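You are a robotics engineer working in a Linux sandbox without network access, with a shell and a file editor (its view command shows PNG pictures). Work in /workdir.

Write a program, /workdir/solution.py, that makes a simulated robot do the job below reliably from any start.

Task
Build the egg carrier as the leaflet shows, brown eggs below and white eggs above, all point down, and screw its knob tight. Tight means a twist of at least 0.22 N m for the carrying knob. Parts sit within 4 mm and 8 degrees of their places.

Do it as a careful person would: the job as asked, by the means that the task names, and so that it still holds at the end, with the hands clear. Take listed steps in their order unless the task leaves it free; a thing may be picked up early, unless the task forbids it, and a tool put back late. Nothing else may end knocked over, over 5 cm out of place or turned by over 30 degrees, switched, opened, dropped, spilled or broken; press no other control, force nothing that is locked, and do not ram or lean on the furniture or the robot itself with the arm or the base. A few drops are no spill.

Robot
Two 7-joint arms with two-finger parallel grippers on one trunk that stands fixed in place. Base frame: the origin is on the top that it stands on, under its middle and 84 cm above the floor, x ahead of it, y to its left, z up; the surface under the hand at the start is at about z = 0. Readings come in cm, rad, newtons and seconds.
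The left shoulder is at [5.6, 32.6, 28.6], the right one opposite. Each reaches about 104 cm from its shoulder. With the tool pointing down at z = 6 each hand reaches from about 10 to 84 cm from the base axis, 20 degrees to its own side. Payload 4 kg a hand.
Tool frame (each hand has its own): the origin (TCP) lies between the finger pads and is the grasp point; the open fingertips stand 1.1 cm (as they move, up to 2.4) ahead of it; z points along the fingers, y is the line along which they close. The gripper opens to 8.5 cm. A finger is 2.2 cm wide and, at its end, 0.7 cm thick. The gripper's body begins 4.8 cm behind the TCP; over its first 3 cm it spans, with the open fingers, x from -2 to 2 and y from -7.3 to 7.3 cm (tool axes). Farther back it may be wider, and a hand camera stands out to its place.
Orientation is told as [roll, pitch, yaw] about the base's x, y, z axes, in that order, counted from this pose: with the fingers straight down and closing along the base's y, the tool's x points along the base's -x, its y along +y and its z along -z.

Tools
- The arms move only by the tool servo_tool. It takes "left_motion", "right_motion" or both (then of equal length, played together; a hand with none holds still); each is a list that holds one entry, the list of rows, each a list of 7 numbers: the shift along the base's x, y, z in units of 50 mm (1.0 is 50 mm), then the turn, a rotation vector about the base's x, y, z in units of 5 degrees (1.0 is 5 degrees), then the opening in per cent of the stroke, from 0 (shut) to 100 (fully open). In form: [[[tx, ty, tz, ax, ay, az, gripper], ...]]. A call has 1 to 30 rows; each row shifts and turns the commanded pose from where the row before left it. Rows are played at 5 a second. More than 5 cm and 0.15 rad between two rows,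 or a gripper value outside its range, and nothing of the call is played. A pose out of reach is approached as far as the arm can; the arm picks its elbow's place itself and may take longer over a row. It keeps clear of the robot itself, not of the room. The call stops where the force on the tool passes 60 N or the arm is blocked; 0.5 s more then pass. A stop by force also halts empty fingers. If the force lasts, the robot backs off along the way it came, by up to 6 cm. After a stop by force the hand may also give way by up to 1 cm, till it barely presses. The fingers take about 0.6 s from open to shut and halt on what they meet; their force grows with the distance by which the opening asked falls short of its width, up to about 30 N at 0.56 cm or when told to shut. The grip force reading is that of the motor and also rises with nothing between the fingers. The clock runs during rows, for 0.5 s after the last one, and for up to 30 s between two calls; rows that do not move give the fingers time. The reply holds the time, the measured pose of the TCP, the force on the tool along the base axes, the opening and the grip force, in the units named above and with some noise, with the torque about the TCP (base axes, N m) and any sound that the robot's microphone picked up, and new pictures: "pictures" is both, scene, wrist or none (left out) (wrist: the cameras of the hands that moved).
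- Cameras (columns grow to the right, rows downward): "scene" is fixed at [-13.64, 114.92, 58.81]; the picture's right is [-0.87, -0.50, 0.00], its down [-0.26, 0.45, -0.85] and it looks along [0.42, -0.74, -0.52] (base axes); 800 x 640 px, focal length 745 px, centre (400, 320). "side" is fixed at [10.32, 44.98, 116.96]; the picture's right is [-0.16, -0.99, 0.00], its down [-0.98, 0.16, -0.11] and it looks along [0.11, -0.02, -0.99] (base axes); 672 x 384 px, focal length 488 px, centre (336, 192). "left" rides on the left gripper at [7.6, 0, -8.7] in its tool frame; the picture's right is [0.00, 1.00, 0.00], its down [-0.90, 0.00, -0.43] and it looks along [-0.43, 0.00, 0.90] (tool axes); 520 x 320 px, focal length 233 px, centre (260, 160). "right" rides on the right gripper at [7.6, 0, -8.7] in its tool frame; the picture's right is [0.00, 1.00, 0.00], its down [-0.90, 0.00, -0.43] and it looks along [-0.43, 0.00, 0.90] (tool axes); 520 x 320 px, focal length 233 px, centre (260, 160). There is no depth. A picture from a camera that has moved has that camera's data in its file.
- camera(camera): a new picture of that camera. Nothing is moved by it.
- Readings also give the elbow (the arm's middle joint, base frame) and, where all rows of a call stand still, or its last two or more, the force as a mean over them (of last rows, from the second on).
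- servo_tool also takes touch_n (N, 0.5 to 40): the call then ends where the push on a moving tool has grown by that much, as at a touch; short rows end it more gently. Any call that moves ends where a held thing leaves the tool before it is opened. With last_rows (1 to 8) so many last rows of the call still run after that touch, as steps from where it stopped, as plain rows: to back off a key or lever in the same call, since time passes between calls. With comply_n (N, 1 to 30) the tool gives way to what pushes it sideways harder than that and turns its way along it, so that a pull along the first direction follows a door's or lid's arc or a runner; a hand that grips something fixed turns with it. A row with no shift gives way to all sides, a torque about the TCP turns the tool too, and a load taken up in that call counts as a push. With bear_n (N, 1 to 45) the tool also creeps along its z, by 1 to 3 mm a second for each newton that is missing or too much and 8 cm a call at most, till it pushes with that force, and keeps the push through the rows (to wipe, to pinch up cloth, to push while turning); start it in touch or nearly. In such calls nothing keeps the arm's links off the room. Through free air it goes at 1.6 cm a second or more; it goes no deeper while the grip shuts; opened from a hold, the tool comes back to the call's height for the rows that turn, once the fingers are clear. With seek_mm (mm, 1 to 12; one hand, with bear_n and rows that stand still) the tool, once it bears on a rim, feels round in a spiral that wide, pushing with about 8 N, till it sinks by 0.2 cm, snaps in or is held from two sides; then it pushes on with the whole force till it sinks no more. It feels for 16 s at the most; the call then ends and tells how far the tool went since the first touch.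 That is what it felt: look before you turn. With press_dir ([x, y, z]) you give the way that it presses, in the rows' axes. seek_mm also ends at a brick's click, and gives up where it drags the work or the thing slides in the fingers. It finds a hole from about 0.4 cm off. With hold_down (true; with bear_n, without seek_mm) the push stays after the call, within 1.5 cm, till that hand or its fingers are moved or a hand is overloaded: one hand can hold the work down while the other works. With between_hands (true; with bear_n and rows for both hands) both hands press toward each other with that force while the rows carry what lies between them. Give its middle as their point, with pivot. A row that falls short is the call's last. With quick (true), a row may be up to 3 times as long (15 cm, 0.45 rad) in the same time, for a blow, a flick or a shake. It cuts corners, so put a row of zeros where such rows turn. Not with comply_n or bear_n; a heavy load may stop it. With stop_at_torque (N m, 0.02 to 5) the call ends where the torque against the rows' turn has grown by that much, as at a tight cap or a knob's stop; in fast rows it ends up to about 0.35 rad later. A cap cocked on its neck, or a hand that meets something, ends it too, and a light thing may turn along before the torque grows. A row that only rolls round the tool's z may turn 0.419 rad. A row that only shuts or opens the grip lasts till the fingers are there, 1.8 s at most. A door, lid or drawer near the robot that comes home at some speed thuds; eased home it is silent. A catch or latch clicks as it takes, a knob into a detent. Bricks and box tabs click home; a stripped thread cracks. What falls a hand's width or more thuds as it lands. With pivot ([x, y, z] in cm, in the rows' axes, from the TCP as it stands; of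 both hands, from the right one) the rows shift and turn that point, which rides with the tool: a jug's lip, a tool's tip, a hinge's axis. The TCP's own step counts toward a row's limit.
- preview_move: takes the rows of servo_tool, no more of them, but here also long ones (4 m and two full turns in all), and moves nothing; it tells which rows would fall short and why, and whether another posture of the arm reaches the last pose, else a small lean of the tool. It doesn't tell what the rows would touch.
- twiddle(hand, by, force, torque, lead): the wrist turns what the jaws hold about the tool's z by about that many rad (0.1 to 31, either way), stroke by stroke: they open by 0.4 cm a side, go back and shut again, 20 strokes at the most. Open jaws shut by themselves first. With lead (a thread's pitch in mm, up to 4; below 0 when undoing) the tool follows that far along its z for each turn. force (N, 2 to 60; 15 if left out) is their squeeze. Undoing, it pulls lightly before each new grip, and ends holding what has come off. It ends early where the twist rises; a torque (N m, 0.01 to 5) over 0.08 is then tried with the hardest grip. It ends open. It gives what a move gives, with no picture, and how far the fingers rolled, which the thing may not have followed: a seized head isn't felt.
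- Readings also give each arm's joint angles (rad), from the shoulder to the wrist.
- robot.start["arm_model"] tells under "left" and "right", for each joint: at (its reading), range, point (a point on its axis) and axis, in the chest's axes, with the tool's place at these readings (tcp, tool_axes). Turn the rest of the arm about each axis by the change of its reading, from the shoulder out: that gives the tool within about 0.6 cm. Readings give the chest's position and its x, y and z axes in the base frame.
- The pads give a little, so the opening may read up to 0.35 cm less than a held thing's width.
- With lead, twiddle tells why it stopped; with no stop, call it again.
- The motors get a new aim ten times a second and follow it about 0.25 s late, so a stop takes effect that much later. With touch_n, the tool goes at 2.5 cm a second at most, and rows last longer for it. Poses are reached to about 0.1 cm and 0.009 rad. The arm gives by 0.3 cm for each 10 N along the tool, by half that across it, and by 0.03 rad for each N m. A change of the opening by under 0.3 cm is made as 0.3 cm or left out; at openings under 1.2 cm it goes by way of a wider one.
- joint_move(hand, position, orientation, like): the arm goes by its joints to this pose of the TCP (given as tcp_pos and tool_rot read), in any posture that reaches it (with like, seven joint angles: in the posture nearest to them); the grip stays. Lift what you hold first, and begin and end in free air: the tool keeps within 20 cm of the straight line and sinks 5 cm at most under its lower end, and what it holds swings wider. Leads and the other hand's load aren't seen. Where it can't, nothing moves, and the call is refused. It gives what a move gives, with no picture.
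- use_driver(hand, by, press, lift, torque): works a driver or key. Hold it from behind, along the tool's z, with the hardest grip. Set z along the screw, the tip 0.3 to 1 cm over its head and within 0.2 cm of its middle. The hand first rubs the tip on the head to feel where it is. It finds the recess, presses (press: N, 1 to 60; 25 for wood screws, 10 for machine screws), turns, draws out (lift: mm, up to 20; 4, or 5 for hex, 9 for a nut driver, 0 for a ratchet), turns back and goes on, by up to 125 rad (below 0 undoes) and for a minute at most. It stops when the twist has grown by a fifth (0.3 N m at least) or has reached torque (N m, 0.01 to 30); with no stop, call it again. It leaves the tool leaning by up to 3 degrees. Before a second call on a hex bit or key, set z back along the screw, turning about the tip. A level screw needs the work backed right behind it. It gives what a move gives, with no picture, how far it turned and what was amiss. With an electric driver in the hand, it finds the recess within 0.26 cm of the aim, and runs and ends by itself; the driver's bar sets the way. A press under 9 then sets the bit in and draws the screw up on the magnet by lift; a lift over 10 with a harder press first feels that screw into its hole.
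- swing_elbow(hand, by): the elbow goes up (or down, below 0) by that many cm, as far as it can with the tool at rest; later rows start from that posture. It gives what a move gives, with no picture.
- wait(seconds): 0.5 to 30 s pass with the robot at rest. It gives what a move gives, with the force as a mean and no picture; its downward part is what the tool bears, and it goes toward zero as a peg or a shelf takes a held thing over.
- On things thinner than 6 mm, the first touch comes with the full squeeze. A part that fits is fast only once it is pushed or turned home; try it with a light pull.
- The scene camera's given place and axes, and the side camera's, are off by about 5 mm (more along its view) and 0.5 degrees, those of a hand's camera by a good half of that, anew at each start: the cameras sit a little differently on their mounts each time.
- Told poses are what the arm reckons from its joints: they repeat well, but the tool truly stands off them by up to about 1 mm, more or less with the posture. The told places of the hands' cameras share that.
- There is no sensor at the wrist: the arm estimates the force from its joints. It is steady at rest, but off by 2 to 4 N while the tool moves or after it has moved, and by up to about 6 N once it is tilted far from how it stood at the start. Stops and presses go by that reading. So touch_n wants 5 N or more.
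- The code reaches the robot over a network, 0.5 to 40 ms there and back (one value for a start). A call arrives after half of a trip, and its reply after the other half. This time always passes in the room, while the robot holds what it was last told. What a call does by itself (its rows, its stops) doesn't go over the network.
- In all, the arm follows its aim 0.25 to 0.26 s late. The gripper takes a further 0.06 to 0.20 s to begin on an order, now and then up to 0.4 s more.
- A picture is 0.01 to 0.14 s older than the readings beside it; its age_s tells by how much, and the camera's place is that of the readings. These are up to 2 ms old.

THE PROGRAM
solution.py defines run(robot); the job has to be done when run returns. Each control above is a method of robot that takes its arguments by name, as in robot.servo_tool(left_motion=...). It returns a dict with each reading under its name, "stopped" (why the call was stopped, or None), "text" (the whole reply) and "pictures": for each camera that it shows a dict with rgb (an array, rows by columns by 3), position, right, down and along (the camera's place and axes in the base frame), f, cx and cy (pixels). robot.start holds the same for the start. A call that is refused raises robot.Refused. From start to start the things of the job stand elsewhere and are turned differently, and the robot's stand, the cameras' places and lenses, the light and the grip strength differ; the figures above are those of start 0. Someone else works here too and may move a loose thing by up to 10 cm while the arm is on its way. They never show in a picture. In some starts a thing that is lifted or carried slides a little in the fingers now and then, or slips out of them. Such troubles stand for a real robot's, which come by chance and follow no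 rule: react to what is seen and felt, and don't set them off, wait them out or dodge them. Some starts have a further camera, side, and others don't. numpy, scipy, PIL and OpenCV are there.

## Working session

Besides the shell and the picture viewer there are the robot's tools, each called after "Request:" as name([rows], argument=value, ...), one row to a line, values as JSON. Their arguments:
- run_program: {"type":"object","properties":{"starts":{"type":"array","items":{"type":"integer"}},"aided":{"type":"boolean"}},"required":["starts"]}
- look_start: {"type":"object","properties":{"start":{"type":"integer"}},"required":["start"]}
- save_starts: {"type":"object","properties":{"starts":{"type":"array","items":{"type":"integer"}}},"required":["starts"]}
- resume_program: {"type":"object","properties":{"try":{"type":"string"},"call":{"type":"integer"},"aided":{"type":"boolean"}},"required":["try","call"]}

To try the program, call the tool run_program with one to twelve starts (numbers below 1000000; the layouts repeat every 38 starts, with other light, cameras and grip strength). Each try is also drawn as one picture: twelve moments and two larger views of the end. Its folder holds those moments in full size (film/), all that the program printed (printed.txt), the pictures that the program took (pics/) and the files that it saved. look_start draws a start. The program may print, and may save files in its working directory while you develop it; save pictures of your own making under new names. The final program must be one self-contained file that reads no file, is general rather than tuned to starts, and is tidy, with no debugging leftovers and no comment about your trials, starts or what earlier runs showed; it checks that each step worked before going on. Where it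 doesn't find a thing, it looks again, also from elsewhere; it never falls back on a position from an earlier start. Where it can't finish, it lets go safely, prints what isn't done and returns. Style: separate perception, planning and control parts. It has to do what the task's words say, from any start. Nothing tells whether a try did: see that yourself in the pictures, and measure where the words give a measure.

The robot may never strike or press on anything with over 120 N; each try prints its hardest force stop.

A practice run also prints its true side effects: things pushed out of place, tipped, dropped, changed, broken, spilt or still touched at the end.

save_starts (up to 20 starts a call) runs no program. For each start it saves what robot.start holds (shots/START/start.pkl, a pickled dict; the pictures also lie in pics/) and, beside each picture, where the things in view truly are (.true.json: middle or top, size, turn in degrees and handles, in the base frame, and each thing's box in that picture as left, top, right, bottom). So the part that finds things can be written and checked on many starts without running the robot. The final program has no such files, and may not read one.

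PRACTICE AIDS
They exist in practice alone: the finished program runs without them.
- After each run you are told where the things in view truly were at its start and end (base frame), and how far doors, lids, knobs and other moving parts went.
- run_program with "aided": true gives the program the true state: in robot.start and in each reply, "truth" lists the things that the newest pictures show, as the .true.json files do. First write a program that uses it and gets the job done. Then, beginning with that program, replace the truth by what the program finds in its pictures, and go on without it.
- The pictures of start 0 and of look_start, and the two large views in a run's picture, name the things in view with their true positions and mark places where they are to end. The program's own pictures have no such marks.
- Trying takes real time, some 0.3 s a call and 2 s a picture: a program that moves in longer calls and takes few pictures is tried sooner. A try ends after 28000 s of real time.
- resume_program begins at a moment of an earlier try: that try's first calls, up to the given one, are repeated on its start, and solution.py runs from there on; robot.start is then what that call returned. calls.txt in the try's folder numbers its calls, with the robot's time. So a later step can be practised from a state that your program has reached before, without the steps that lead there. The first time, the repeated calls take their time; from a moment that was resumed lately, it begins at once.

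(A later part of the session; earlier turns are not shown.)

```bash
cd /workdir && cat src/e2_grasp.py src/d3_track.py
```

```text
# =============================================================================
# Planning: grasps
# =============================================================================

RISE = 7.0              # the hand comes straight down from this far over a grasp
OVER_POST = 1.5         # and a part that goes on the post from this far over its top
STEEPEST = 70.0         # the most that the tool leans from the vertical, in degrees


@dataclass
class Grips:
    """Ways to hold a part, in the part's frame: tool orientations R (t, 3, 3) and, for each of them,
    tool positions p (t, n, 3) with their costs (t, n).  The fingers then stand the width apart."""
    R: np.ndarray
    p: np.ndarray
    cost: np.ndarray
    width: float

    @staticmethod
    def of(held, width):
        """The one grip by which a part, given in the tool frame, is held."""
        return Grips(held.R.T[None], -(held.p @ held.R)[None, None], np.zeros((1, 1)), width)

    def only(self, allowed):
        return replace(self, cost=np.where(allowed, self.cost, np.inf))


@cache
def square_grips(kind):
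    """Grips that close squarely across the part's axis; they differ in tilt and in where the pads lie."""
    width, low, high = SHAPES[kind].grip
    holed, span = SHAPES[kind].hole_ring, 90 if kind.endswith("spacer") else 180
    tilt, phase = grid(np.arange(-60, 61, 7.5) if holed else np.arange(-span, span, 7.5), (0, 15, 30, 45) if holed else (0,))
    R = tool_axes(phase, tilt)
    if low == high:
        aside, height = grid((-0.45, -0.2, 0, 0.2, 0.45), (low, low + 0.25))
    else:
        fine = kind == "short spacer"
        aside, height = grid(np.linspace(-0.66, 0.66, 9 if fine else 5), np.arange(high + 0.1, max(low, -0.2), -0.165 if fine else -0.33))
    middle = aside[:, None] * (spin(phase) @ X)[:, None] + height[:, None] * UP
    p = middle - (finger_tip(width) - 0.9) * R[:, None, :, 2]
    x, _, z = np.moveaxis((np.linspace(low, high, 24)[:, None] * UP - p[:, :, None]) @ R[:, None], -1, 0)
    inside = np.minimum(1.1 - np.abs(x), finger_tip(width) - z)
    hold = 2 * inside.max(-1) if low == high else (high - low) * (inside > 0.05).mean(-1)
    return Grips(R, p, np.where(hold > 0.95, 1.5 / np.maximum(hold, 0.95), np.inf), width)


@cache
def skew_grips(kind, skew):
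    """Grips on an egg that close askew to its axis by so many degrees: enough to get it out of a corner."""
    shape, (side, tilt) = SHAPES[kind], grid((-1, 1), np.arange(-180, 180, 10))
    width = 2 * np.hypot(shape.radius * np.cos(np.radians(skew)), shape.half_height * np.sin(np.radians(skew)))
    R = turn(np.radians(skew * side)[:, None] * X) @ tool_axes(0 * tilt, tilt)
    p = 0.15 * UP - (finger_tip(width) - np.array([[1.2], [0.85]])) * R[:, None, :, 2]
    return Grips(R, p, np.tile([1.5, 2.0], (len(R), 1)) + skew / 90, width)


def twins(part, pitch):
    """The orientations in which a part looks the same as in its own, so many degrees apart if it is round."""
    if part.shape.hole_ring:
        return part.R @ spin(np.arange(0, 360, 60))
    level = spin(np.degrees(np.arctan2(part.axis[1], part.axis[0]))) @ turn(np.radians(part.lean) * Y)
    turns = (level if part.lean > 15 else upright_to(part.axis)) @ spin(np.arange(0, 360, pitch))
    return np.vstack([turns, turns @ upright_to(-UP)]) if part.is_spacer else turns


@dataclass
class Grasp:
    """A tool pose at a part, with the posture from which the hand comes down to it, so far above."""
    p: np.ndarray
    R: np.ndarray
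    q: np.ndarray
    rise: float
    width: float
    opening: float

    def following(self, start, end, with_holes=False):
        """This grasp moved along with a part from one pose to another.  A turn about the part's own
        axis counts only where its holes are to be followed."""
        Q = end.R @ start.R.T if with_holes else start.R @ upright_to(end.axis @ start.R) @ start.R.T
        return replace(self, p=end.p + Q @ (self.p - start.p), R=Q @ self.R)

    def near(self, other):
        return length(self.p - other.p) < 0.35 and length(turn_between(self.R, other.R)) < 0.07


def crowding(gap, ample):
    """The cost of a gap that is less than ample."""
    share = gap / ample
    return 0.6 / np.maximum(share, 0.12) - 0.6 + 12 * np.maximum(0.12 - share, 0)


class Reach:
    """What it costs an arm to hold a part in one pose, for each grip and each twin of the pose.  The
    hand, opened by the play, has to clear the space on its way down and up.  A plan keeps a reserve
    of room, which the grip that the hand really has may use up."""

    def __init__(self, space, now, part, grips, play, rise):
        self.chain, self.width, self.rise = space.chain, grips.width, rise
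        self.reserve = 1.0 if grips.cost.size > 1 else 0.0
        self.opening = grips.width + play
        frames = twins(part, 15 if self.reserve else 5)
        self.R = frames @ grips.R[:, None]
        self.p = part.p + np.einsum("sij,tnj->tnsi", frames, grips.p)
        lean = angle(self.R[..., 2], -UP)
        steepness = (lean / 70) ** 2 + np.maximum(lean - 55, 0) / 10
        self.costs = grips.cost[..., None] + np.where(lean < STEEPEST + 10 * (1 - self.reserve), steepness, np.inf)[:, None]
        self.q = np.zeros((*lean.shape, 7))
        self._rate_hand(space)
        self._rate_arm(space, now)

    def _rate_hand(self, space):
        pads = finger_pads(self.opening) + (0, 0, finger_tip(self.width) - finger_tip(self.opening), 0)
        body = hand_balls(self.opening)
        for balls, least, ample, lifts in ((pads, 0.1, 0.6, (0, 0.45, 1.3, 2.6)), (body[:44], 0.12, 1.0, (0, 1.5, 4)),
                                           (body[44:], 0.45, 2.0, (0, 3.5, self.rise))):
            gap, least = np.full(self.costs.shape, ample), least - 0.25 * (1 - self.reserve)
            for lift in lifts:
                t, n, s = index = np.nonzero(np.isfinite(self.costs) & (gap > least))
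                gap[index] = np.minimum(gap[index], space.hand_gap(self.p[index] + lift * UP, self.R[t, s], balls, ample))
            self.costs += np.where(gap > least, crowding(gap, ample), np.inf)

    def _rate_arm(self, space, now):
        t, s = np.nonzero(np.isfinite(self.costs).any(1))
        p, R = self.p[t, self.costs[t, :, s].argmin(1), s], self.R[t, s]
        index, q = self.chain.postures(p + self.rise * UP, R, swivels=(-95, -75, -50, -25, 0, 25, 50, 75, 95), slack=0.06)
        best = np.full(self.q.shape[:2], np.inf)
        if len(q):
            _, gap, slack = space.follow(q, [(p[index] + share * self.rise * UP, R[index]) for share in (0.5, 0.0)])
            possible = (gap > 0.1 + 0.4 * self.reserve) & (slack > 0.04 + 0.05 * self.reserve)
            cost = (0.3 * joint_distance(q, now) + 0.5 * awkwardness(self.chain, q) + crowding(gap, 3.0)
                    + 8 * np.maximum(0.25 - slack, 0) + np.where(possible, 0, np.inf))
            order = np.argsort(-cost)
            best[t[index[order]], s[index[order]]] = cost[order]
            self.q[t[index[order]], s[index[order]]] = q[order]
        self.costs += best[:, None]

    @property
    def cost(self):
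        """The cost of each grip."""
        return self.costs.min(2)

    def grasps(self, extra=0.0, count=4):
        """The cheapest grasps, each with another orientation; extra is a further cost for each grip."""
        costs = self.costs + np.asarray(extra)[..., None]
        for t, s in np.transpose(np.unravel_index(np.argsort(costs.min(1), axis=None)[:count], self.q.shape[:2])):
            n = np.argmin(costs[t, :, s])
            if np.isfinite(costs[t, n, s]):
                p, R = self.p[t, n, s], self.R[t, s]
                (q,), _ = self.chain.track(self.q[t, s][None], p + self.rise * UP, R)
                yield Grasp(p, R, q, self.rise, self.width, self.opening)


class Planner:
    """Plans how an arm, now in a given posture, gets a part to a goal: at once, or by way of
    stages where it sets the part down to take it anew.  fixtures are the solids beyond the world's."""

    GOOD_ENOUGH, STAGE_COST = 7.5, 2.0

    def __init__(self, world, chain, now, fixtures, part):
        self.world, self.chain, self.now, self.part = world, chain, now, part
        self.solids = world.solids([part]) + fixtures

    def reach(self, pose, grips, placing):
        space = Space(self.chain, self.solids + ([] if placing else pose.solids()))
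        play = (0.55 if placing else 0.9) if pose.is_egg else (0.8 if placing else 1.3)
        bottom = pose.p[2] - pose.drop()
        rise = max(RISE, LOW_LAYER + 1 - bottom)
        if self.world.on_post(pose):
            rise = max(self.world.post_top + OVER_POST - bottom, 0 if placing else 4.5)
        return Reach(space, self.now, pose, grips, play, rise)

    def from_above(self):
        """The grasps that have the tool in line with the part's axis."""
        grips = square_grips(self.part.kind)
        in_line = (angle(grips.R[:, :, 2], -UP) < 1)[:, None] & (length(grips.p[..., :2]) < 0.01)
        return list(self.reach(self.part, grips.only(in_line), False).grasps())

    def refuge(self, grips):
        """The stage on which the part, held like that, is best set down; None if there is none."""
        costs = [(self.reach(stage, grips, True).cost.min() + stage.lean / 30, stage) for stage in self.stages()]
        cost, stage = min(costs, key=lambda pair: pair[0])
        return stage if np.isfinite(cost) else None

    def transfer(self, goal):
        """The grasps to try on the part, and the pose to which it then goes; no grasps if there is no way."""
        grips = square_grips(goal.kind)
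        final = self.reach(goal, grips, True).cost
        start = self.reach(self.part, grips.only(np.isfinite(final)), False)
        options = [((start.cost + final).min(), start, final, goal)]
        if options[0][0] > self.GOOD_ENOUGH and np.isfinite(final).any():
            stages = self.stages()
            costs = np.array([self.reach(stage, grips, False).cost for stage in stages])
            onward = (costs + final).min((1, 2)) + self.STAGE_COST
            onward = np.minimum(onward, ((costs[:, None] + costs).min((2, 3)) + onward).min(1) + self.STAGE_COST)
            for skew in range(0, 91 if goal.is_egg else 1, 15):
                held = skew_grips(goal.kind, skew) if skew else grips
                start = self.reach(self.part, held, False)
                for stage, cost, rest in sorted(zip(stages, costs, onward), key=lambda stop: stop[2]):
                    if start.cost.min() + rest + 1.5 < min(option[0] for option in options) and not self._is_at(stage):
                        cost = self.reach(stage, held.only(np.isfinite(start.cost)), True).cost if skew else cost
                        options.append(((start.cost + cost).min() + rest, start, cost, stage))
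        log('  options', np.array(sorted(o[0] for o in options)[:4]))  # DEV
        total, start, extra, target = min(options, key=lambda option: option[0])
        return list(start.grasps(extra)) if np.isfinite(total) else [], target

    def _is_at(self, pose):
        apart = angle(pose.axis, self.part.axis)
        return length(pose.p - self.part.p) < 3 and (apart < 25 or (pose.is_spacer and apart > 155))

    def free_spots(self):
        """A few free spots on the mat, well apart; the best is the freest that is within easy reach."""
        world = self.world
        spots = world.spots(1.5)
        spots = spots[world.floor(spots) == MAT_TOP]
        edge = np.min(world.kitchen.mat.half[:2] - np.abs(spots - world.kitchen.mat.p)[:, :2], 1)
        things = Obstacles([solid for solid in self.solids if solid.p[2] + solid.half[2] > MAT_TOP + 0.1])
        free = np.minimum(things.clearance(spots[:, None] + UP, np.zeros(1), 16.0), edge + 1) - self.part.shape.radius
        far, under_shelf = length((spots - self.chain.base)[:, :2]), np.maximum((spots - world.kitchen.origin)[:, 0] - 5, 0)
        merit = np.minimum(free, 5) - 0.1 * np.abs(far - 42) - 0.15 * under_shelf - 0.02 * length(spots - world.stand.p)
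        chosen = []
        for k in np.argsort(-merit):
            if len(chosen) < 3 and (not chosen or free[k] > 2.5) and all(length(spots[k] - spot) > 14 for spot in chosen):
                chosen.append(spots[k])
        return chosen

    def stages(self):
        """Poses in which the part can be set down: on the mat, or in the tray."""
        world, part, kind = self.world, self.part, self.part.kind
        turns = [] if part.is_egg else [part.R if part.lean < 3 else np.eye(3)]
        if part.is_egg or part.lean > 15 and not part.shape.hole_ring:
            leans = [90] if not part.is_egg else [EGG_LYING] + [part.lean] * int(EGG_LYING + 10 < part.lean < 125)
            turns += [spin(heading) @ turn(np.radians(lean) * Y) for lean in leans
                      for heading in range(0, 180 if part.is_spacer else 360, 60)]
        poses = [Part(kind, spot + Part(kind, spot, R).drop() * UP, R) for spot in self.free_spots() for R in turns]
        if part.is_egg:
            seats = world.tray.holes() + EGG_SEAT * UP
            others = np.array([other.p for other in world.parts() if other is not part and other is not world.tray])
            apart = np.sort(length(seats[:, None] - others), 1)
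            order = np.argsort(-np.minimum(apart[:, :3], 9).sum(1))
            poses += [Part(kind, seats[k]) for k in order if apart[k, 0] > 4.5][:4]
        return poses

    def hole_order(self, plate):
        """The plate's holes in opposite pairs, which keep it level; those hardest to reach come first,
        while they have no neighbours."""
        eggs = [Part(self.part.kind, hole + EGG_SEAT * UP) for hole in plate.holes()]
        bare, costs = self.solids, []
        for egg in eggs:
            self.solids = bare + [solid for other in eggs if other is not egg for solid in other.solids()]
            costs.append(self.reach(egg, square_grips(egg.kind), True).cost.min())
        self.solids = bare
        pairs = sorted(range(3), key=lambda k: -max(costs[k], costs[k + 3]))
        return [k for pair in pairs for k in (pair, pair + 3)]
# =============================================================================
# Perception: keeping track of known parts
# =============================================================================

TRACKING_REACHES = (0.5, 0.3, 0.15, 0.1)
THERE, GONE = 0.42, 0.2     # the presence above which a part counts as seen, and under which as missing
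TOLERANCE, TOLERANCE_DEGREES = 0.4, 8.0


def presence(part, views, room, blur=0.5):
    """From 0 to 1: how much of the outline that should be in sight is there.  One half if little should."""
    agreed, count = sum(tally(view, part.kind, view.trace(part, room), blur) for view in views).sum(-1)
    return (agreed + 2) / (count + 4)


def locate(part, view, room, world):
    """The part as a single picture shows it next to its known pose, or None if it isn't there."""
    start, spread = settled(part, world, 3) or (part, FREE_SPREAD)
    seen = fit(start, np.minimum(spread, (0.4, 0.4, 0.04, 0.03, 0.03, 0.15)), [view], room, TRACKING_REACHES)
    log('  locate', tell(seen), 'moved', seen.p - part.p, 'presence', presence(seen, [view], room))  # DEV
    return seen if presence(seen, [view], room) > THERE else None


def squeezed(held, square):
    """A part, given in the tool frame, after the fingers have centred it and, if so, set it square."""
    if square:
        across = unit(held.axis * (1, 0, 1))
        held = Part(held.kind, held.p, held.R @ upright_to(across @ held.R))
    return held.shifted(-held.p[1] * Y)


def in_hand(held, p, R, view, room):
    """How the picture shows a held part to lie in the fingers of a tool at p, R; None if it doesn't."""
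    part, closing = held.moved(p, R), R @ Y
    along = unit(part.axis - (part.axis @ closing) * closing + 1e-3 * R[:, 2])
    frame = np.stack([np.cross(closing, along), closing, along], 1)
    spread = np.array([0.3, 0.04, 0.3, 0.1 if part.is_egg else 0.02, 0.15, 0.1 if part.is_egg else 0.3])

    def fitted(start, reaches):
        return adjust([start], [spread], [view], [room], reaches, frame=frame)[0]

    seen = fitted(part, NEAR_REACHES)
    if misfit(seen, [view], room) > 0.35:
        pads = p + R @ (0, 0, 1.2)
        starts = [part.turned(turn(np.radians(swing) * closing), pads) for swing in (0, -15, 15, -35, 35)]
        seen = min([seen] + [fitted(start, FAR_REACHES) for start in starts],
                   key=lambda pose: misfit(pose, [view], room) + 0.002 * angle(pose.axis, part.axis))
    log('  in hand', tell(seen), 'slid', (seen.p - part.p) @ R, np.degrees(turn_between(part.R, seen.R) @ frame), 'presence', presence(seen, [view], room), 'misfit', misfit(seen, [view], room))  # DEV
    return seen.seen_from(p, R) if presence(seen, [view], room) > THERE else None


def turn_on_post(parts, views, rooms):
    """By how many degrees the first part, with the others on it, has turned round the post."""
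    spread = np.array([0.04, 0.04, 0.05, 0.04, 0.04, 0.25])
    fits = [adjust([part.turned(spin(start), parts[0].p) for part in parts], [spread], views, rooms, FAR_REACHES)
            for start in (0, -18, 18)]
    misfits = [np.mean([misfit(part, views, room) for part, room in zip(poses, rooms)]) for poses in fits]
    best = fits[np.argmin(misfits + np.array([0, 0.03, 0.03]))][0]
    log('  on post', tell(best), 'misfits', np.array(misfits))  # DEV
    return (best.hole_turn - parts[0].hole_turn + 30) % 60 - 30


def as_built(goal, views, room):
    """The part as the views show it in or near its place in the carrier, or None if it isn't there."""
    spread = np.array([0.25, 0.25, 0.3, 0.2, 0.2, 0.2] if goal.is_egg else [0.05, 0.05, 0.3, 0.04, 0.04, 0.2])
    seen = fit(goal, spread, views, room, TRACKING_REACHES)
    log('  built', tell(seen), 'off', seen.p - goal.p, 'presence', presence(seen, views, room), len(views))  # DEV
    return seen if presence(seen, views, room) > THERE else None


def sits_well(seen, goal, share):
    """Whether a part, if it was seen at all, uses no more than this share of the tolerance of its place."""
    if seen is None:
        return False
    askew = max(seen.lean, abs(seen.hole_turn) if goal.shape.hole_ring else 0)
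    return length(seen.p - goal.p) < share * TOLERANCE and askew < share * TOLERANCE_DEGREES
```

```bash
cd /workdir && cat src/d1_outline.py src/d2_find.py
```

```text
# =============================================================================
# Perception: outlines in pictures
# =============================================================================

COLOURS = {     # ranges of hue (degrees), saturation and brightness
    "brown egg": ((8, 29), (0.27, 0.72), (0.08, 1.0)),
    "white egg": ((0, 360), (0.0, 0.33), (0.18, 1.0)),
    "short spacer": ((0, 360), (0.0, 0.3), (0.14, 1.0)),
    "long spacer": ((0, 360), (0.0, 0.3), (0.14, 1.0)),
    "plate": ((200, 240), (0.35, 1.0), (0.05, 1.0)),
    "lid": ((40, 68), (0.45, 1.0), (0.12, 1.0)),
    "knob": ((0, 360), (0.0, 0.45), (0.0, 0.42)),
    "stand": ((0, 360), (0.0, 0.5), (0.0, 1.0)),
    "tray": ((28.5, 40), (0.55, 1.0), (0.12, 1.0)),
}


def turned_outline(eyes, profile, step, centre=(0.0, 0.0)):
    """The edges that a turned profile shows to each of the eyes (n, 3).  Yields points (n, m, 3),
    the outward normals of their planes of sight, and which of them show."""
    profile, origin = np.array(profile, float), np.array([*centre, 0.0])
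    runs = np.diff(profile, axis=0)
    faces = unit(np.stack([runs[:, 1], -runs[:, 0]], 1))
    for k, (r, z) in enumerate(profile[1:-1]):
        out = circle(1.0, n=int(np.clip(2 * np.pi * r / step, 10, 22 / step)))
        points = origin + r * out + z * UP
        sight = eyes[:, None] - points
        before, after = (face[0] * out + face[1] * UP for face in faces[k:k + 2])
        first, second = (sight * before).sum(-1) > 0, (sight * after).sum(-1) > 0
        convex = runs[k, 0] * runs[k + 1, 1] > runs[k, 1] * runs[k + 1, 0]
        if r <= BORE and faces[k:k + 2, 0].min() < 0:
            shown = second if faces[k, 0] < 0 else first
        elif length(runs[k:k + 2]).min() > 0.45:
            shown = (first | second) & convex
        else:
            shown = (first != second) & convex
        normals = unit(np.cross(np.cross(UP, out), sight))
        normals *= np.where((normals * (before + after)).sum(-1, keepdims=True) < 0, -1, 1)
        yield np.broadcast_to(points, sight.shape), normals, shown
    for (r, low), (wider, rise) in zip(profile, runs):
        if wider == 0 and rise > 1.0:
            toward = (eyes - origin) * (1, 1, 0)
            cos = np.minimum(r / np.maximum(length(toward), 1e-9), 1.0)[:, None]
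            heights = np.linspace(low, low + rise, 3 + int(rise / step))[1:-1, None] * UP
            for side in (-1, 1):
                out = cos * unit(toward) + side * np.sqrt(1 - cos ** 2) * np.cross(UP, unit(toward))
                points = origin + r * out[:, None] + heights
                steep = length(toward) > r + 0.15 * np.abs(eyes[:, 2])
                yield points, np.broadcast_to(out[:, None], points.shape), np.tile(steep[:, None], len(heights))


def egg_outline(eyes, profile, step):
    r, z = np.array(profile).T
    rise = unit(np.stack([np.gradient(z), -np.gradient(r)], 1))[:, 1]
    toward = unit(eyes)[:, None]
    across = unit(np.cross(toward, (0.01, 0.02, 1.0)))
    cos, sin, _ = circle(1.0, n=round(16 / step)).T[..., None]
    ring, reach = cos * across + sin * np.cross(toward, across), 2.4
    for _ in range(2):
        lean = np.minimum(reach / length(eyes)[:, None, None], 0.9)
        normals = np.sqrt(1 - lean ** 2) * ring + lean * toward
        points = unit(normals * (1, 1, 0)) * np.interp(normals[..., 2:], rise, r) + np.interp(normals[..., 2:], rise, z) * UP
        reach = (points * normals).sum(-1, keepdims=True)
    return points, normals, np.ones(points.shape[:2], bool)


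def tray_outline(eyes, step):
    for out, along in ((X, Y), (-X, Y), (Y, X), (-Y, X)):
        half, facing = along @ TRAY_HALF, (eyes - out * TRAY_HALF) @ out > 0
        for edge, shown in ((out + UP, ~facing), (out - UP, facing)):
            points = edge * TRAY_HALF + np.arange(step - half, half, 1.5 * step)[:, None] * along
            normals = unit(np.cross(along, eyes[:, None] - points))
            normals *= np.where(normals @ edge < 0, -1, 1)[..., None]
            yield np.broadcast_to(points, normals.shape), normals, np.tile(shown[:, None], len(points))


def outline(kind, eyes, step):
    """Outline points of a kind of part in its own frame, for each eye: as turned_outline, joined."""
    shape, model = SHAPES[kind], Part(kind, np.zeros(3))

    def joined(pieces, solids=()):
        points, normals, shown = (np.concatenate(column, 1) for column in zip(*pieces))
        for solid in solids:
            shown &= solid.chord(points, eyes[:, None]) < 0.3
        return points, normals, shown

    if model.is_egg:
        return egg_outline(eyes, shape.profile, step)
    if kind == "tray":
        return joined(tray_outline(eyes, step))
    body = joined(turned_outline(eyes, shape.profile, step), [] if model.is_spacer else model.solids())
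    if not shape.hole_ring:
        return body
    r, (_, low, high) = shape.hole_radius, shape.drums[0]
    wall = (r + 1, high), (r, high), (r, low), (r + 1, low)
    rims = [rim for hole in model.holes() for rim in turned_outline(eyes, wall, 1.4 * step, hole[:2])]
    return joined([body, joined(rims, model.solids()[1:])])


def white_balanced(rgb):
    """The picture from 0 to 1, with the colour cast of its greyish areas taken out."""
    sample = rgb[::4, ::4].reshape(-1, 3)
    bright = sample.max(1)
    grey = sample[(sample.min(1) > 0.68 * bright) & (bright > 45) & (bright < 240)]
    cast = np.median(grey / grey.mean(1, keepdims=True), 0) if len(grey) > 100 else 1.0
    return np.clip(rgb / (255 * cast), 0, 1).astype(np.float32)


@dataclass
class Trace:
    """Outline points in a picture: the points and the normals of their planes of sight in the base
    frame, their pixels, the outward directions in the picture, pixels per cm, and which show."""
    points: np.ndarray
    normals: np.ndarray
    pixels: np.ndarray
    across: np.ndarray
    scale: np.ndarray
    shown: np.ndarray

    def only(self, keep):
        return Trace(*(value[keep] for value in vars(self).values()))


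class View:
    """A picture.  mount, which all pictures of a camera share, is the shift and turn by which the
    camera truly sits off its told place; cover are the solids of the robot that stood in sight."""

    def __init__(self, picture, mount, cover=(), opening=None):
        self.told_eye = np.array(picture["position"], float)
        self.told_axes = np.stack([picture[name] for name in ("right", "down", "along")], 1)
        self.f, self.centre = picture["f"], np.array([picture["cx"], picture["cy"]]) - 0.5
        self.mount, self.cover = mount, Obstacles(cover)
        rgb = cv2.GaussianBlur(np.asarray(picture["rgb"], np.float32), (0, 0), 0.7)
        self.tones, self.hsv = np.log(rgb + 30), cv2.cvtColor(white_balanced(rgb), cv2.COLOR_RGB2HSV)
        self.depth = np.full(rgb.shape[:2], np.inf, np.float32)
        if opening is not None:
            self._mask_hand(opening)
        self.depth[:3] = self.depth[-3:] = self.depth[:, :3] = self.depth[:, -3:] = -np.inf
        self._colours, self._grains = {}, {}

    def _mask_hand(self, opening):
        self.depth[-22:] = 0.0
        balls = hand_in_sight(opening)
        local = (balls[:, :3] - CAMERA_AT) @ CAMERA_AXES - self.mount[:3]
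        for (x, y, z), r in sorted(zip(local, balls[:, 3]), key=lambda ball: -ball[0][2]):
            u, v = self.centre + self.f * np.array([x, y]) / z
            cv2.circle(self.depth, (round(u), round(v)), round(self.f * r / z) + 3, float(z - r), -1)

    @property
    def eye(self):
        return self.told_eye + self.told_axes @ self.mount[:3]

    @property
    def axes(self):
        return self.told_axes @ turn(self.mount[3:])

    def project(self, points):
        """Pixels and depths of the points, and which of them are in the picture and clear of the hand."""
        local = (points - self.eye) @ self.axes
        depth = np.maximum(local[..., 2], 1e-3)
        pixels = self.centre + self.f * local[..., :2] / depth[..., None]
        return pixels, depth, (depth > 2) & (depth < self.at(self.depth, pixels))

    def at(self, image, pixels):
        """The values of an image at the nearest pixels."""
        u, v = np.moveaxis(np.clip(pixels + 0.5, 0, np.array(image.shape[1::-1]) - 1).astype(int), -1, 0)
        return image[v, u]

    def sees(self, points, room):
        seen = self.project(points)[2]
        seen[seen] = ~(room.hide(points[seen], self.eye) | self.cover.hide(points[seen], self.eye))
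        return seen

    def traces(self, kind, centres, R, step):
        """The outlines of a kind of part, turned by R, at each of the centres; near ones share theirs."""
        _, first, cell = np.unique(np.round(centres / 4) @ (1e6, 1e3, 1), return_index=True, return_inverse=True)
        points, normals, shown = outline(kind, (self.eye - centres[first]) @ R, step)
        order = np.argsort(~shown, 1, kind="stable")[:, :shown.sum(1).max()]
        points, normals, shown = (a[np.arange(len(first))[:, None], order] for a in (points @ R.T, normals @ R.T, shown))
        flat = (normals @ self.axes)[..., :2]
        points = centres[:, None] + points[cell]
        pixels, depth, clear = self.project(points)
        scale = self.f / (depth * length(flat)[cell] + 1e-6)
        return Trace(points, normals[cell], pixels, unit(flat)[cell], scale, shown[cell] & clear)

    def trace(self, part, room, step=0.3):
        """The outline points of a part that nothing hides."""
        trace = self.traces(part.kind, part.p[None], part.R, step)
        trace = trace.only(trace.shown)
        return trace.only(self.sees(trace.points, room))

    def colour(self, kind):
        """Where the picture has the colour of this kind of part."""
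        if kind not in self._colours:
            low, high = np.array(COLOURS[kind]).T
            self._colours[kind] = ((self.hsv >= low - 1e-4) & (self.hsv <= high + 1e-4)).all(-1)
        return self._colours[kind]

    def grain(self, blur):
        """The edges within about so many pixels: their doubled direction (two layers) and their clarity."""
        blur = round(2 * blur) / 2
        if blur not in self._grains:
            gx, gy = (cv2.Sobel(self.tones, -1, dx, 1 - dx, scale=0.125) for dx in (1, 0))
            tensor = np.dstack([(gx * gx - gy * gy).sum(-1), (2 * gx * gy).sum(-1), (gx * gx + gy * gy).sum(-1)])
            gain = np.exp(-2 * self.tones.mean(-1))
            noise = 4 * np.percentile((tensor[..., 2] / gain)[::4, ::4], 35) * gain + 0.02 ** 2
            tensor, noise = (cv2.GaussianBlur(layer, (0, 0), blur) for layer in (tensor, noise))
            self._grains[blur] = (tensor / (tensor[..., 2] + noise)[..., None]).astype(np.float16)
        return self._grains[blur]

    def hints(self, kind, points, size):
        """At which of the points the picture has the kind's colour and edges that run in several
        directions, within the size."""
        pixels, depth, clear = self.project(points)
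        blur = np.clip(round(0.6 * size * self.f / np.median(depth[clear] if clear.any() else depth)), 2, 16)
        coloured = cv2.GaussianBlur(self.colour(kind).astype(np.float32), (0, 0), 1.5 * blur)
        grain = self.at(self.grain(blur), pixels).astype(float)
        return (self.at(coloured, pixels) > 0.22) & (grain[:, 2] - length(grain[:, :2]) > 0.3)

    def agreement(self, kind, trace, blur=0.5):
        """For each outline point, from 0 to 1: does an edge of the right run and colour lie there?"""
        x, y = np.moveaxis(trace.across, -1, 0)
        edge = (self.at(self.grain(blur), trace.pixels)[..., :2] * np.stack([x * x - y * y, 2 * x * y], -1)).sum(-1)
        inside = self.at(self.colour(kind), trace.pixels - (2.0 + blur) * trace.across)
        return np.clip(edge, 0, 1) * np.where(inside, 1.0, 0.25)

    def edges(self, kind, trace, reach):
        """How many pixels outward of each outline point the likeliest edge lies, and its weight."""
        offsets = np.arange(-2 * round(reach) - 3, 2 * round(reach) + 4) / 2
        pixels = (trace.pixels[:, None] + offsets[:, None] * trace.across[:, None]).astype(np.float32)
        tones = cv2.remap(self.tones, pixels[..., 0], pixels[..., 1], cv2.INTER_LINEAR, borderMode=cv2.BORDER_REPLICATE)
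        slope = length(tones[:, 2:] - tones[:, :-2])
        before, peak, after, offsets = slope[:, :-2], slope[:, 1:-1], slope[:, 2:], offsets[2:-2]
        inside = self.at(self.colour(kind), pixels[:, 2:-2] - 2.5 * trace.across[:, None])
        weight = ((peak >= before) & (peak > after)) * peak ** 2 / (peak ** 2 + 0.06 ** 2) * np.where(inside, 1.0, 0.2)
        best = np.arange(len(peak)), np.argmax(weight * np.sqrt(peak) * np.exp(-(1.4 * offsets / reach) ** 2), 1)
        fraction = 0.25 * (before - after)[best] / np.minimum((before - 2 * peak + after)[best], -1e-6)
        return offsets[best[1]] + np.clip(fraction, -0.25, 0.25), weight[best]


def adjust(parts, spreads, views, rooms, reaches, mounts=(), frame=np.eye(3)):
    """Moves the parts, and the given camera mounts, until the outlines lie on the pictures' edges.
    A part's spread tells how far it may be off: three shifts and three turns, along the frame's axes.
    Parts beyond the last spread ride on the first part.  Each round looks for edges within its
    reach (cm).  Returns the moved parts."""
    bodies = [k if k < len(spreads) else 0 for k in range(len(parts))]
    stiffness = np.concatenate([*spreads, *[MOUNT_SPREAD] * len(mounts)]) ** -2.0
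    moved = np.zeros(len(stiffness))
    for reach in reaches:
        rows = [row for part, k, room in zip(parts, bodies, rooms) for view in views
                for row in _edge_rows(part, parts[k].p, k, view, room, reach, mounts, len(moved))]
        if not rows:
            break
        J, miss, weight, slack = (np.concatenate(column) for column in zip(*rows))
        for k in range(2 * len(spreads)):
            J[:, 3 * k:3 * k + 3] = J[:, 3 * k:3 * k + 3] @ frame
        step = np.zeros(len(moved))
        for tolerance in (0.8, 0.5, 0.35, 0.3):
            trust = weight / (1 + ((miss - J @ step) / (tolerance * slack)) ** 2) ** 2 / (0.4 * slack) ** 2
            normal = J.T @ (J * trust[:, None]) + np.diag(stiffness)
            step = np.linalg.solve(normal, J.T @ (trust * miss) - stiffness * moved)
        moved += step
        changes = step.reshape(-1, 2, 3)
        parts = [part.turned(turn(frame @ changes[k, 1]), parts[k].p).shifted(frame @ changes[k, 0])
                 for part, k in zip(parts, bodies)]
        for mount, change in zip(mounts, changes[len(spreads):]):
            mount += change.ravel()
    return parts


def _edge_rows(part, pivot, index, view, room, reach, mounts, size):
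    """What one view's edges say about one part: derivatives, misses, weights and reach, in pixels."""
    trace = view.trace(part, room)
    if len(trace.points) > 4:
        slack = np.clip(reach * np.median(trace.scale), 1.5, 16)
        miss, weight = view.edges(part.kind, trace, slack)
        pull, J = trace.normals * trace.scale[:, None], np.zeros((len(miss), size))
        J[:, 6 * index:6 * index + 6] = np.hstack([pull, np.cross(trace.points - pivot, pull)])
        for k, mount in enumerate(mounts):
            if mount is view.mount:
                first = size - 6 * (len(mounts) - k)
                J[:, first:first + 6] = -np.hstack([pull @ view.axes, np.cross(trace.points - view.eye, pull) @ view.axes])
        yield J, miss, weight, np.full(len(miss), slack)


MOUNT_SPREAD = np.array([0.4, 0.4, 0.6, 0.008, 0.008, 0.008])


def tally(view, kind, trace, blur=0.5):
    """For six sides of an outline: the sum of its points' agreement, and their number."""
    side = np.argmax(trace.normals @ circle(1.0, n=6).T, -1)
    members = (side[..., None] == np.arange(6)) & trace.shown[..., None]
    return np.array([(view.agreement(kind, trace, blur)[..., None] * members).sum(-2), members.sum(-2)])


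def all_round(tallies):
    """From 0 to 1: how well an outline is borne out on all of its sides.  Little of it in sight counts as poor."""
    return np.exp(np.log((tallies[0] + 0.4) / (tallies[1] + 1.5)).mean(-1))


def support(part, views, room):
    return all_round(sum(tally(view, part.kind, view.trace(part, room)) for view in views))
# =============================================================================
# Perception: finding and measuring the parts
# =============================================================================

FREE_SPREAD = np.array([0.8, 0.8, 0.3, 0.3, 0.3, 0.3])
RESTING_SPREAD = np.array([0.6, 0.6, 0.02, 0.003, 0.003, 0.3])
FAR_REACHES, NEAR_REACHES = (0.9, 0.6, 0.4, 0.25, 0.15), (0.3, 0.15, 0.1)
SEARCH_GROUPS = (      # the kinds, largest first; the pitch of the search; the support that leaves no doubt
    (("plate", "lid"), 0.7, 0.5),
    (("brown egg", "white egg"), 0.5, 0.45),
    (("knob", "long spacer", "short spacer"), 0.4, 0.55),
)


def patch(middle, reach, pitch):
    """A level square of points."""
    x, y = grid(*[np.arange(-reach, reach + 1e-6, pitch)] * 2)
    return middle + np.stack([x, y, 0 * x], 1)


def resting_turns(kind):
    """The orientations in which a kind of part may rest, as finely as the search needs them."""
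    if kind in ("tray", "stand"):
        return [np.eye(3)]
    if SHAPES[kind].hole_ring:
        return list(spin(np.arange(0, 60, 12)))
    leans = {"knob": ((90, 10), (180, 1)), "long spacer": ((90, 16), (50, 12))}.get(kind, ((90, 12),))
    turns = [spin(360 * k / n) @ turn(np.radians(lean) * Y) for lean, n in leans for k in range(n)]
    return [np.eye(3)] + [R for R in turns if kind == "knob" or R[:, 2] @ (0.01, 1, 3) > 0]


def likely_places(kind, views, room, spots, tolerance):
    """Yields the parts, resting on the spots, whose outlines the views show best within the tolerance."""
    shape = SHAPES[kind]
    size = max(shape.radius, 0.75 * shape.half_height) if shape.radius < 3 else 0.6 * shape.radius
    middles = spots + (2.2 if kind in ("tray", "stand") else min(1.5, shape.half_height)) * UP
    seen = np.array([view.sees(middles, room) for view in views])
    hinted = kind == "tray" or np.array([view.hints(kind, middles, size) for view in views])
    keep = (seen & hinted).sum(0) >= np.maximum(0.45 * seen.sum(0), 1)
    spots, seen, turns = spots[keep], seen[:, keep], np.array(resting_turns(kind))
    centres = np.array([spots + Part(kind, UP, R).drop() * UP for R in turns])
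    tallies = np.zeros((2, len(turns), len(spots), 6))
    for view, rows in zip(views, seen):
        for k, R in enumerate(turns if rows.any() else ()):
            trace = view.traces(kind, centres[k, rows], R, 0.4 + 0.16 * shape.radius)
            tallies[:, k, rows] += tally(view, kind, trace, np.clip(tolerance * np.median(trace.scale), 1, 8))
    score = all_round(tallies)
    while score.size and score.max() > 0.28:
        k, best = np.unravel_index(np.argmax(score), score.shape)
        yield Part(kind, centres[k, best], turns[k])
        alike = (np.abs(turns[:, :, 2] @ turns[k, :, 2]) > 0.75) | (shape.radius > 2)
        score[np.ix_(alike, length(spots - spots[best]) < 0.7 * shape.radius + 0.5)] = 0


def fit(part, spread, views, room, reaches):
    return adjust([part], [spread], views, [room], reaches)[0]


def misfit(part, views, room):
    """From 0 to 1: how far the edges in the pictures lie off the part's outline."""
    traces = [(view, trace) for view in views for trace in [view.trace(part, room)] if len(trace.points)]
    if not traces:
        return 1.0
    miss, weight = np.hstack([view.edges(part.kind, trace, 2.5) for view, trace in traces])
    return 1 - np.mean(weight / (1 + (miss / 0.8) ** 2))


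def settled(part, world, leeway=10):
    """The part in the resting pose next to its own, and how far it may be off that; None if none is near."""
    axis = part.axis
    if part.is_egg:
        seats = world.holes() + EGG_SEAT * UP
        seat = seats[np.argmin(length(seats - part.p))]
        if length(seat - part.p) < 1.0:
            spread = np.array([0.15, 0.15, 0.05, 0.3, 0.3, 0.3])
            return (Part(part.kind, seat), spread * (1, 1, 1, 0.03, 0.03, 1)) if part.lean < 1.5 * leeway else (part, spread)
    if min(part.lean, 180 - part.lean) < leeway:
        axis = UP * np.sign(axis[2])
    elif not part.is_egg:
        if abs(part.lean - 90) > leeway:
            return None
        axis = unit(axis * (1, 1, 0))
    rested = Part(part.kind, part.p.copy(), upright_to(axis) @ upright_to(part.axis).T @ part.R)
    levels = [world.floor(part.p, reach) + rested.drop() for reach in (-0.5, 0, part.shape.radius)]
    rested.p[2] = min(levels, key=lambda level: abs(level - part.p[2]))
    if abs(rested.p[2] - part.p[2]) > min(0.06 * leeway, 0.6):
        return None
    rolls = part.is_egg and abs(axis[2]) < 1
    return rested, np.array([0.6, 0.6, 0.08, 0.2, 0.2, 0.2]) if rolls else RESTING_SPREAD


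def measure(part, views, room, world, reaches=FAR_REACHES):
    """The pose, near the given one, that fits the views best; a resting pose if it fits nearly as well as any."""
    free = fit(part, FREE_SPREAD, views, room, reaches)
    if part.is_egg and free.lean > 30:
        ends = free, Part(part.kind, free.p, free.R @ upright_to(-UP))
        free = part = min((fit(egg, FREE_SPREAD, views, room, reaches) for egg in ends), key=lambda egg: misfit(egg, views, room))
    rests = [fit(*rest, views, room, rounds) for start, rounds in ((part, reaches), (free, NEAR_REACHES))
             for rest in [settled(start, world, 18)] if rest]
    return min([free] + rests, key=lambda pose: misfit(pose, views, room) + 0.06 * (pose is free))


def overlap(a, b):
    """How deep two parts reach into each other."""
    balls = np.vstack([a.balls(), [*a.p, 0.5]])
    return -Obstacles(b.solids()).clearance(balls[None, :, :3], balls[:, 3])[0]


def detect(group, views, world, area=None, lenience=0.0):
    """Looks for the group's missing parts in the views, on the spots of the area (a middle and a
    radius), and adds them to the world.  Returns the finds that remain in doubt, the likeliest first."""
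    kinds, pitch, sure = group
    room, spots, doubts = world.room(), world.spots(pitch, area), []
    spots = spots[room.clearance(spots[:, None] + 1.3 * UP, np.zeros(1)) > 0.5]

    def apart(part):
        return all(overlap(part, other) < 0.5 for other in world.parts() if other is not world.tray)

    for kind in kinds:
        places = spots.copy()
        if kind.endswith("egg"):
            places = np.vstack([spots[spots[:, 2] <= MAT_TOP], world.holes() + (EGG_SEAT - SHAPES[kind].half_height) * UP])
        elif SHAPES[kind].hole_ring:
            places[:, 2] = world.floor(spots, 3.0)
        guesses = filter(apart, likely_places(kind, views, room, places, 0.6 * pitch))
        for _ in range(world.missing(kind) + 6):
            guess = world.missing(kind) and next(guesses, None)
            if guess:
                part = measure(guess, views, world.room(), world)
                score = support(part, views, world.room())
                if score > sure + 0.1 and apart(part):
                    world.loose.append(part)
                else:
                    doubts.append((score, part))
    remaining = []
    for score, part in sorted(doubts, key=lambda doubt: -doubt[0]):
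        if world.missing(part.kind) and apart(part) and score > 0.3:
            (world.loose if support(part, views, world.room()) > sure - lenience else remaining).append(part)
    return [part for part in remaining if world.missing(part.kind) and apart(part)]


def best_place(kind, views, room, spots):
    """The tray or the stand on one of the spots, or None."""
    spread = RESTING_SPREAD * (3, 3, 1, 1, 1, 0.01)
    found = [fit(guess, spread, views, room, FAR_REACHES) for guess in islice(likely_places(kind, views, room, spots, 0.5), 3)]
    return max(found, key=lambda part: support(part, views, room), default=None)


def find_tray(view):
    """The egg tray, which is the largest orange thing in a picture of the counter, or None."""
    orange = cv2.morphologyEx(view.colour("tray").astype(np.uint8), cv2.MORPH_OPEN, np.ones((5, 5), np.uint8))
    if orange.sum() < 500:
        return None
    ray = view.axes @ [*(np.median(np.argwhere(orange), 0)[::-1] - view.centre) / view.f, 1]
    middle = view.eye + ray * (MAT_TOP + TRAY_HALF[2] - view.eye[2]) / ray[2]
    return best_place("tray", [view], Obstacles([]), patch(middle - TRAY_HALF[2] * UP, 11, 0.7))


def calibrate(world, views, reaches):
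    """Fits the cameras' mounts and all parts at once, with the parts that rest on something kept on it."""
    parts = [part for part in world.parts() if part not in world.built]
    fixed = RESTING_SPREAD * (1, 1, 1, 0.3, 0.3, 0.03)
    starts = [settled(part, world, 5) or (part, FREE_SPREAD) if part in world.loose else (part, fixed) for part in parts]
    mounts = list({id(view.mount): view.mount for view in views}.values())
    fitted = adjust(*zip(*starts), views, [world.room(part) for part in parts], reaches, mounts)
    for part, pose in zip(parts, fitted):
        part.take_pose(pose)
    world.kitchen = Kitchen(world.tray)
```

```bash
cd /workdir && ls runs | tail -15; cat odd.sh; ./odd.sh 021_start128 220 60
```

```text
018_start26
019_start26
020_start3
021_start114
021_start115
021_start116
021_start121
021_start123
021_start124
021_start126
021_start128
021_start131
021_start134
021_start143
021_start146
#!/bin/bash
# odd.sh RUNPREFIX: unusual log lines
for d in runs/$1*; do echo "## $d $(tail -1 $d/log.txt | cut -c1-24)"; grep -E '!!|LOST|SLIPPED|MISSED|GONE|no way|no grasp|aside|way closed|refused|doubt|found|missing \[.+\]' $d/log.txt | cut -c1-${2:-150} | head -${3:-12}; done
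## runs/021_start128 [455 p133 t988 c98] foun
[149 p40 t312 c46]     refused 2 [ 1.22 -1.45  1.42  1.97  0.74  1.6  -1.67] [ 1.08  0.14 -0.09  2.32  0.47  1.15  0.17]
[243 p65 t504 c62]     refused 2 [-1.58 -1.09 -1.45  2.15 -1.58  1.3   1.37] [-1.54 -1.05 -0.67  2.02 -0.26  1.62 -0.45]
[265 p70 t549 c65]     refused 2 [-1.55 -0.98 -2.    1.79 -1.55  1.5   2.3 ] [-1.32 -0.48 -1.59  1.97 -0.94  1.94  0.42]
[305 p78 t619 c69]   GONE white egg [36.06 50.86  4.59] lean 0.1 (err [ 0.36  0.26 -0.01] true 0) 0.19
[305 p78 t619 c69]   LOST [42.1  44.84  4.59]
[313 p81 t646 c71] found 13.0 ['white egg [35.78 50.65  4.48] lean 0.1 (err [ 0.08  0.05 -0.12] true 0)'] missing []
[337 p86 t696 c74]   GONE white egg [36.05 56.89  4.57] lean 0.1 (err [ 0.35  0.39 -0.03] true 0) 0.19
[337 p86 t696 c74]   GONE white egg [42.06 56.91  4.57] lean 0.1 (err [ 0.36  0.41 -0.03] true 0) 0.14
[337 p86 t696 c74]   LOST [35.78 50.65  4.48]
[343 p89 t715 c76] found 13.0 ['white egg [35.67 56.64  4.6 ] lean 0.0 (err [-0.03  0.14 -0.  ] true 0)', 'white egg [41.67 56.67  4.58] lean 0.1 (err [-0.03  0.17 -0.02] true 0)'] missing []
[345 p90 t721 c77]   GONE white egg [42.07 50.86  4.57] lean 0.1 (err [ 0.37  0.36 -0.03] true 0) 0.19
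[345 p90 t721 c77]   LOST [35.78 50.65  4.48]
[351 p93 t746 c78] found 13.0 ['white egg [41.75 50.64  4.54] lean 0.0 (err [ 0.05  0.14 -0.06] true 0)'] missing []
[357 p95 t761 c79]   MISSED 5.24
[357 p95 t761 c79]   LOST [35.57 50.6   4.57]
[364 p98 t776 c81] found 13.0 ['white egg [35.73 50.59  4.57] lean 0.0 (err [ 0.03  0.09 -0.03] true 0)'] missing []
[370 p100 t791 c82]   MISSED 5.24
[370 p100 t791 c82]   LOST [35.57 50.6   4.56]
[377 p103 t806 c83] found 13.0 ['white egg [35.72 50.6   4.56] lean 0.1 (err [ 0.02  0.1  -0.04] true 0)'] missing []
[383 p105 t822 c85]   MISSED 5.24
[383 p105 t822 c85]   LOST [35.56 50.58  4.57]
[390 p108 t837 c86] found 13.0 ['white egg [35.69 50.61  4.57] lean 0.1 (err [-0.01  0.11 -0.03] true 0)'] missing []
[396 p110 t852 c87]   MISSED 5.24
[396 p110 t852 c87]   LOST [35.55 50.59  4.58]
[403 p113 t867 c89] found 13.0 ['white egg [35.73 50.62  4.6 ] lean 0.1 (err [ 0.03  0.12 -0.  ] true 0)'] missing []
[409 p115 t882 c90]   MISSED 5.24
[409 p115 t882 c90]   LOST [35.6  50.62  4.58]
[416 p118 t898 c91] found 13.0 ['white egg [35.7  50.62  4.59] lean 0.1 (err [ 0.    0.12 -0.01] true 0)'] missing []
[422 p120 t913 c92]   MISSED 5.24
[422 p120 t913 c92]   LOST [35.57 50.56  4.57]
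[429 p123 t928 c94] found 13.0 ['white egg [35.72 50.62  4.57] lean 0.1 (err [ 0.02  0.12 -0.03] true 0)'] missing []
[435 p125 t943 c95]   MISSED 5.24
[435 p125 t943 c95]   LOST [35.58 50.57  4.57]
[442 p128 t958 c96] found 13.0 ['white egg [35.7  50.61  4.56] lean 0.1 (err [-0.    0.11 -0.04] true 0)'] missing []
[448 p130 t973 c97]   MISSED 5.24
[448 p130 t973 c97]   LOST [35.61 50.6   4.57]
[455 p133 t988 c98] found 13.0 ['white egg [35.7  50.61  4.56] lean 0.1 (err [-0.    0.11 -0.04] true 0)'] missing []
```

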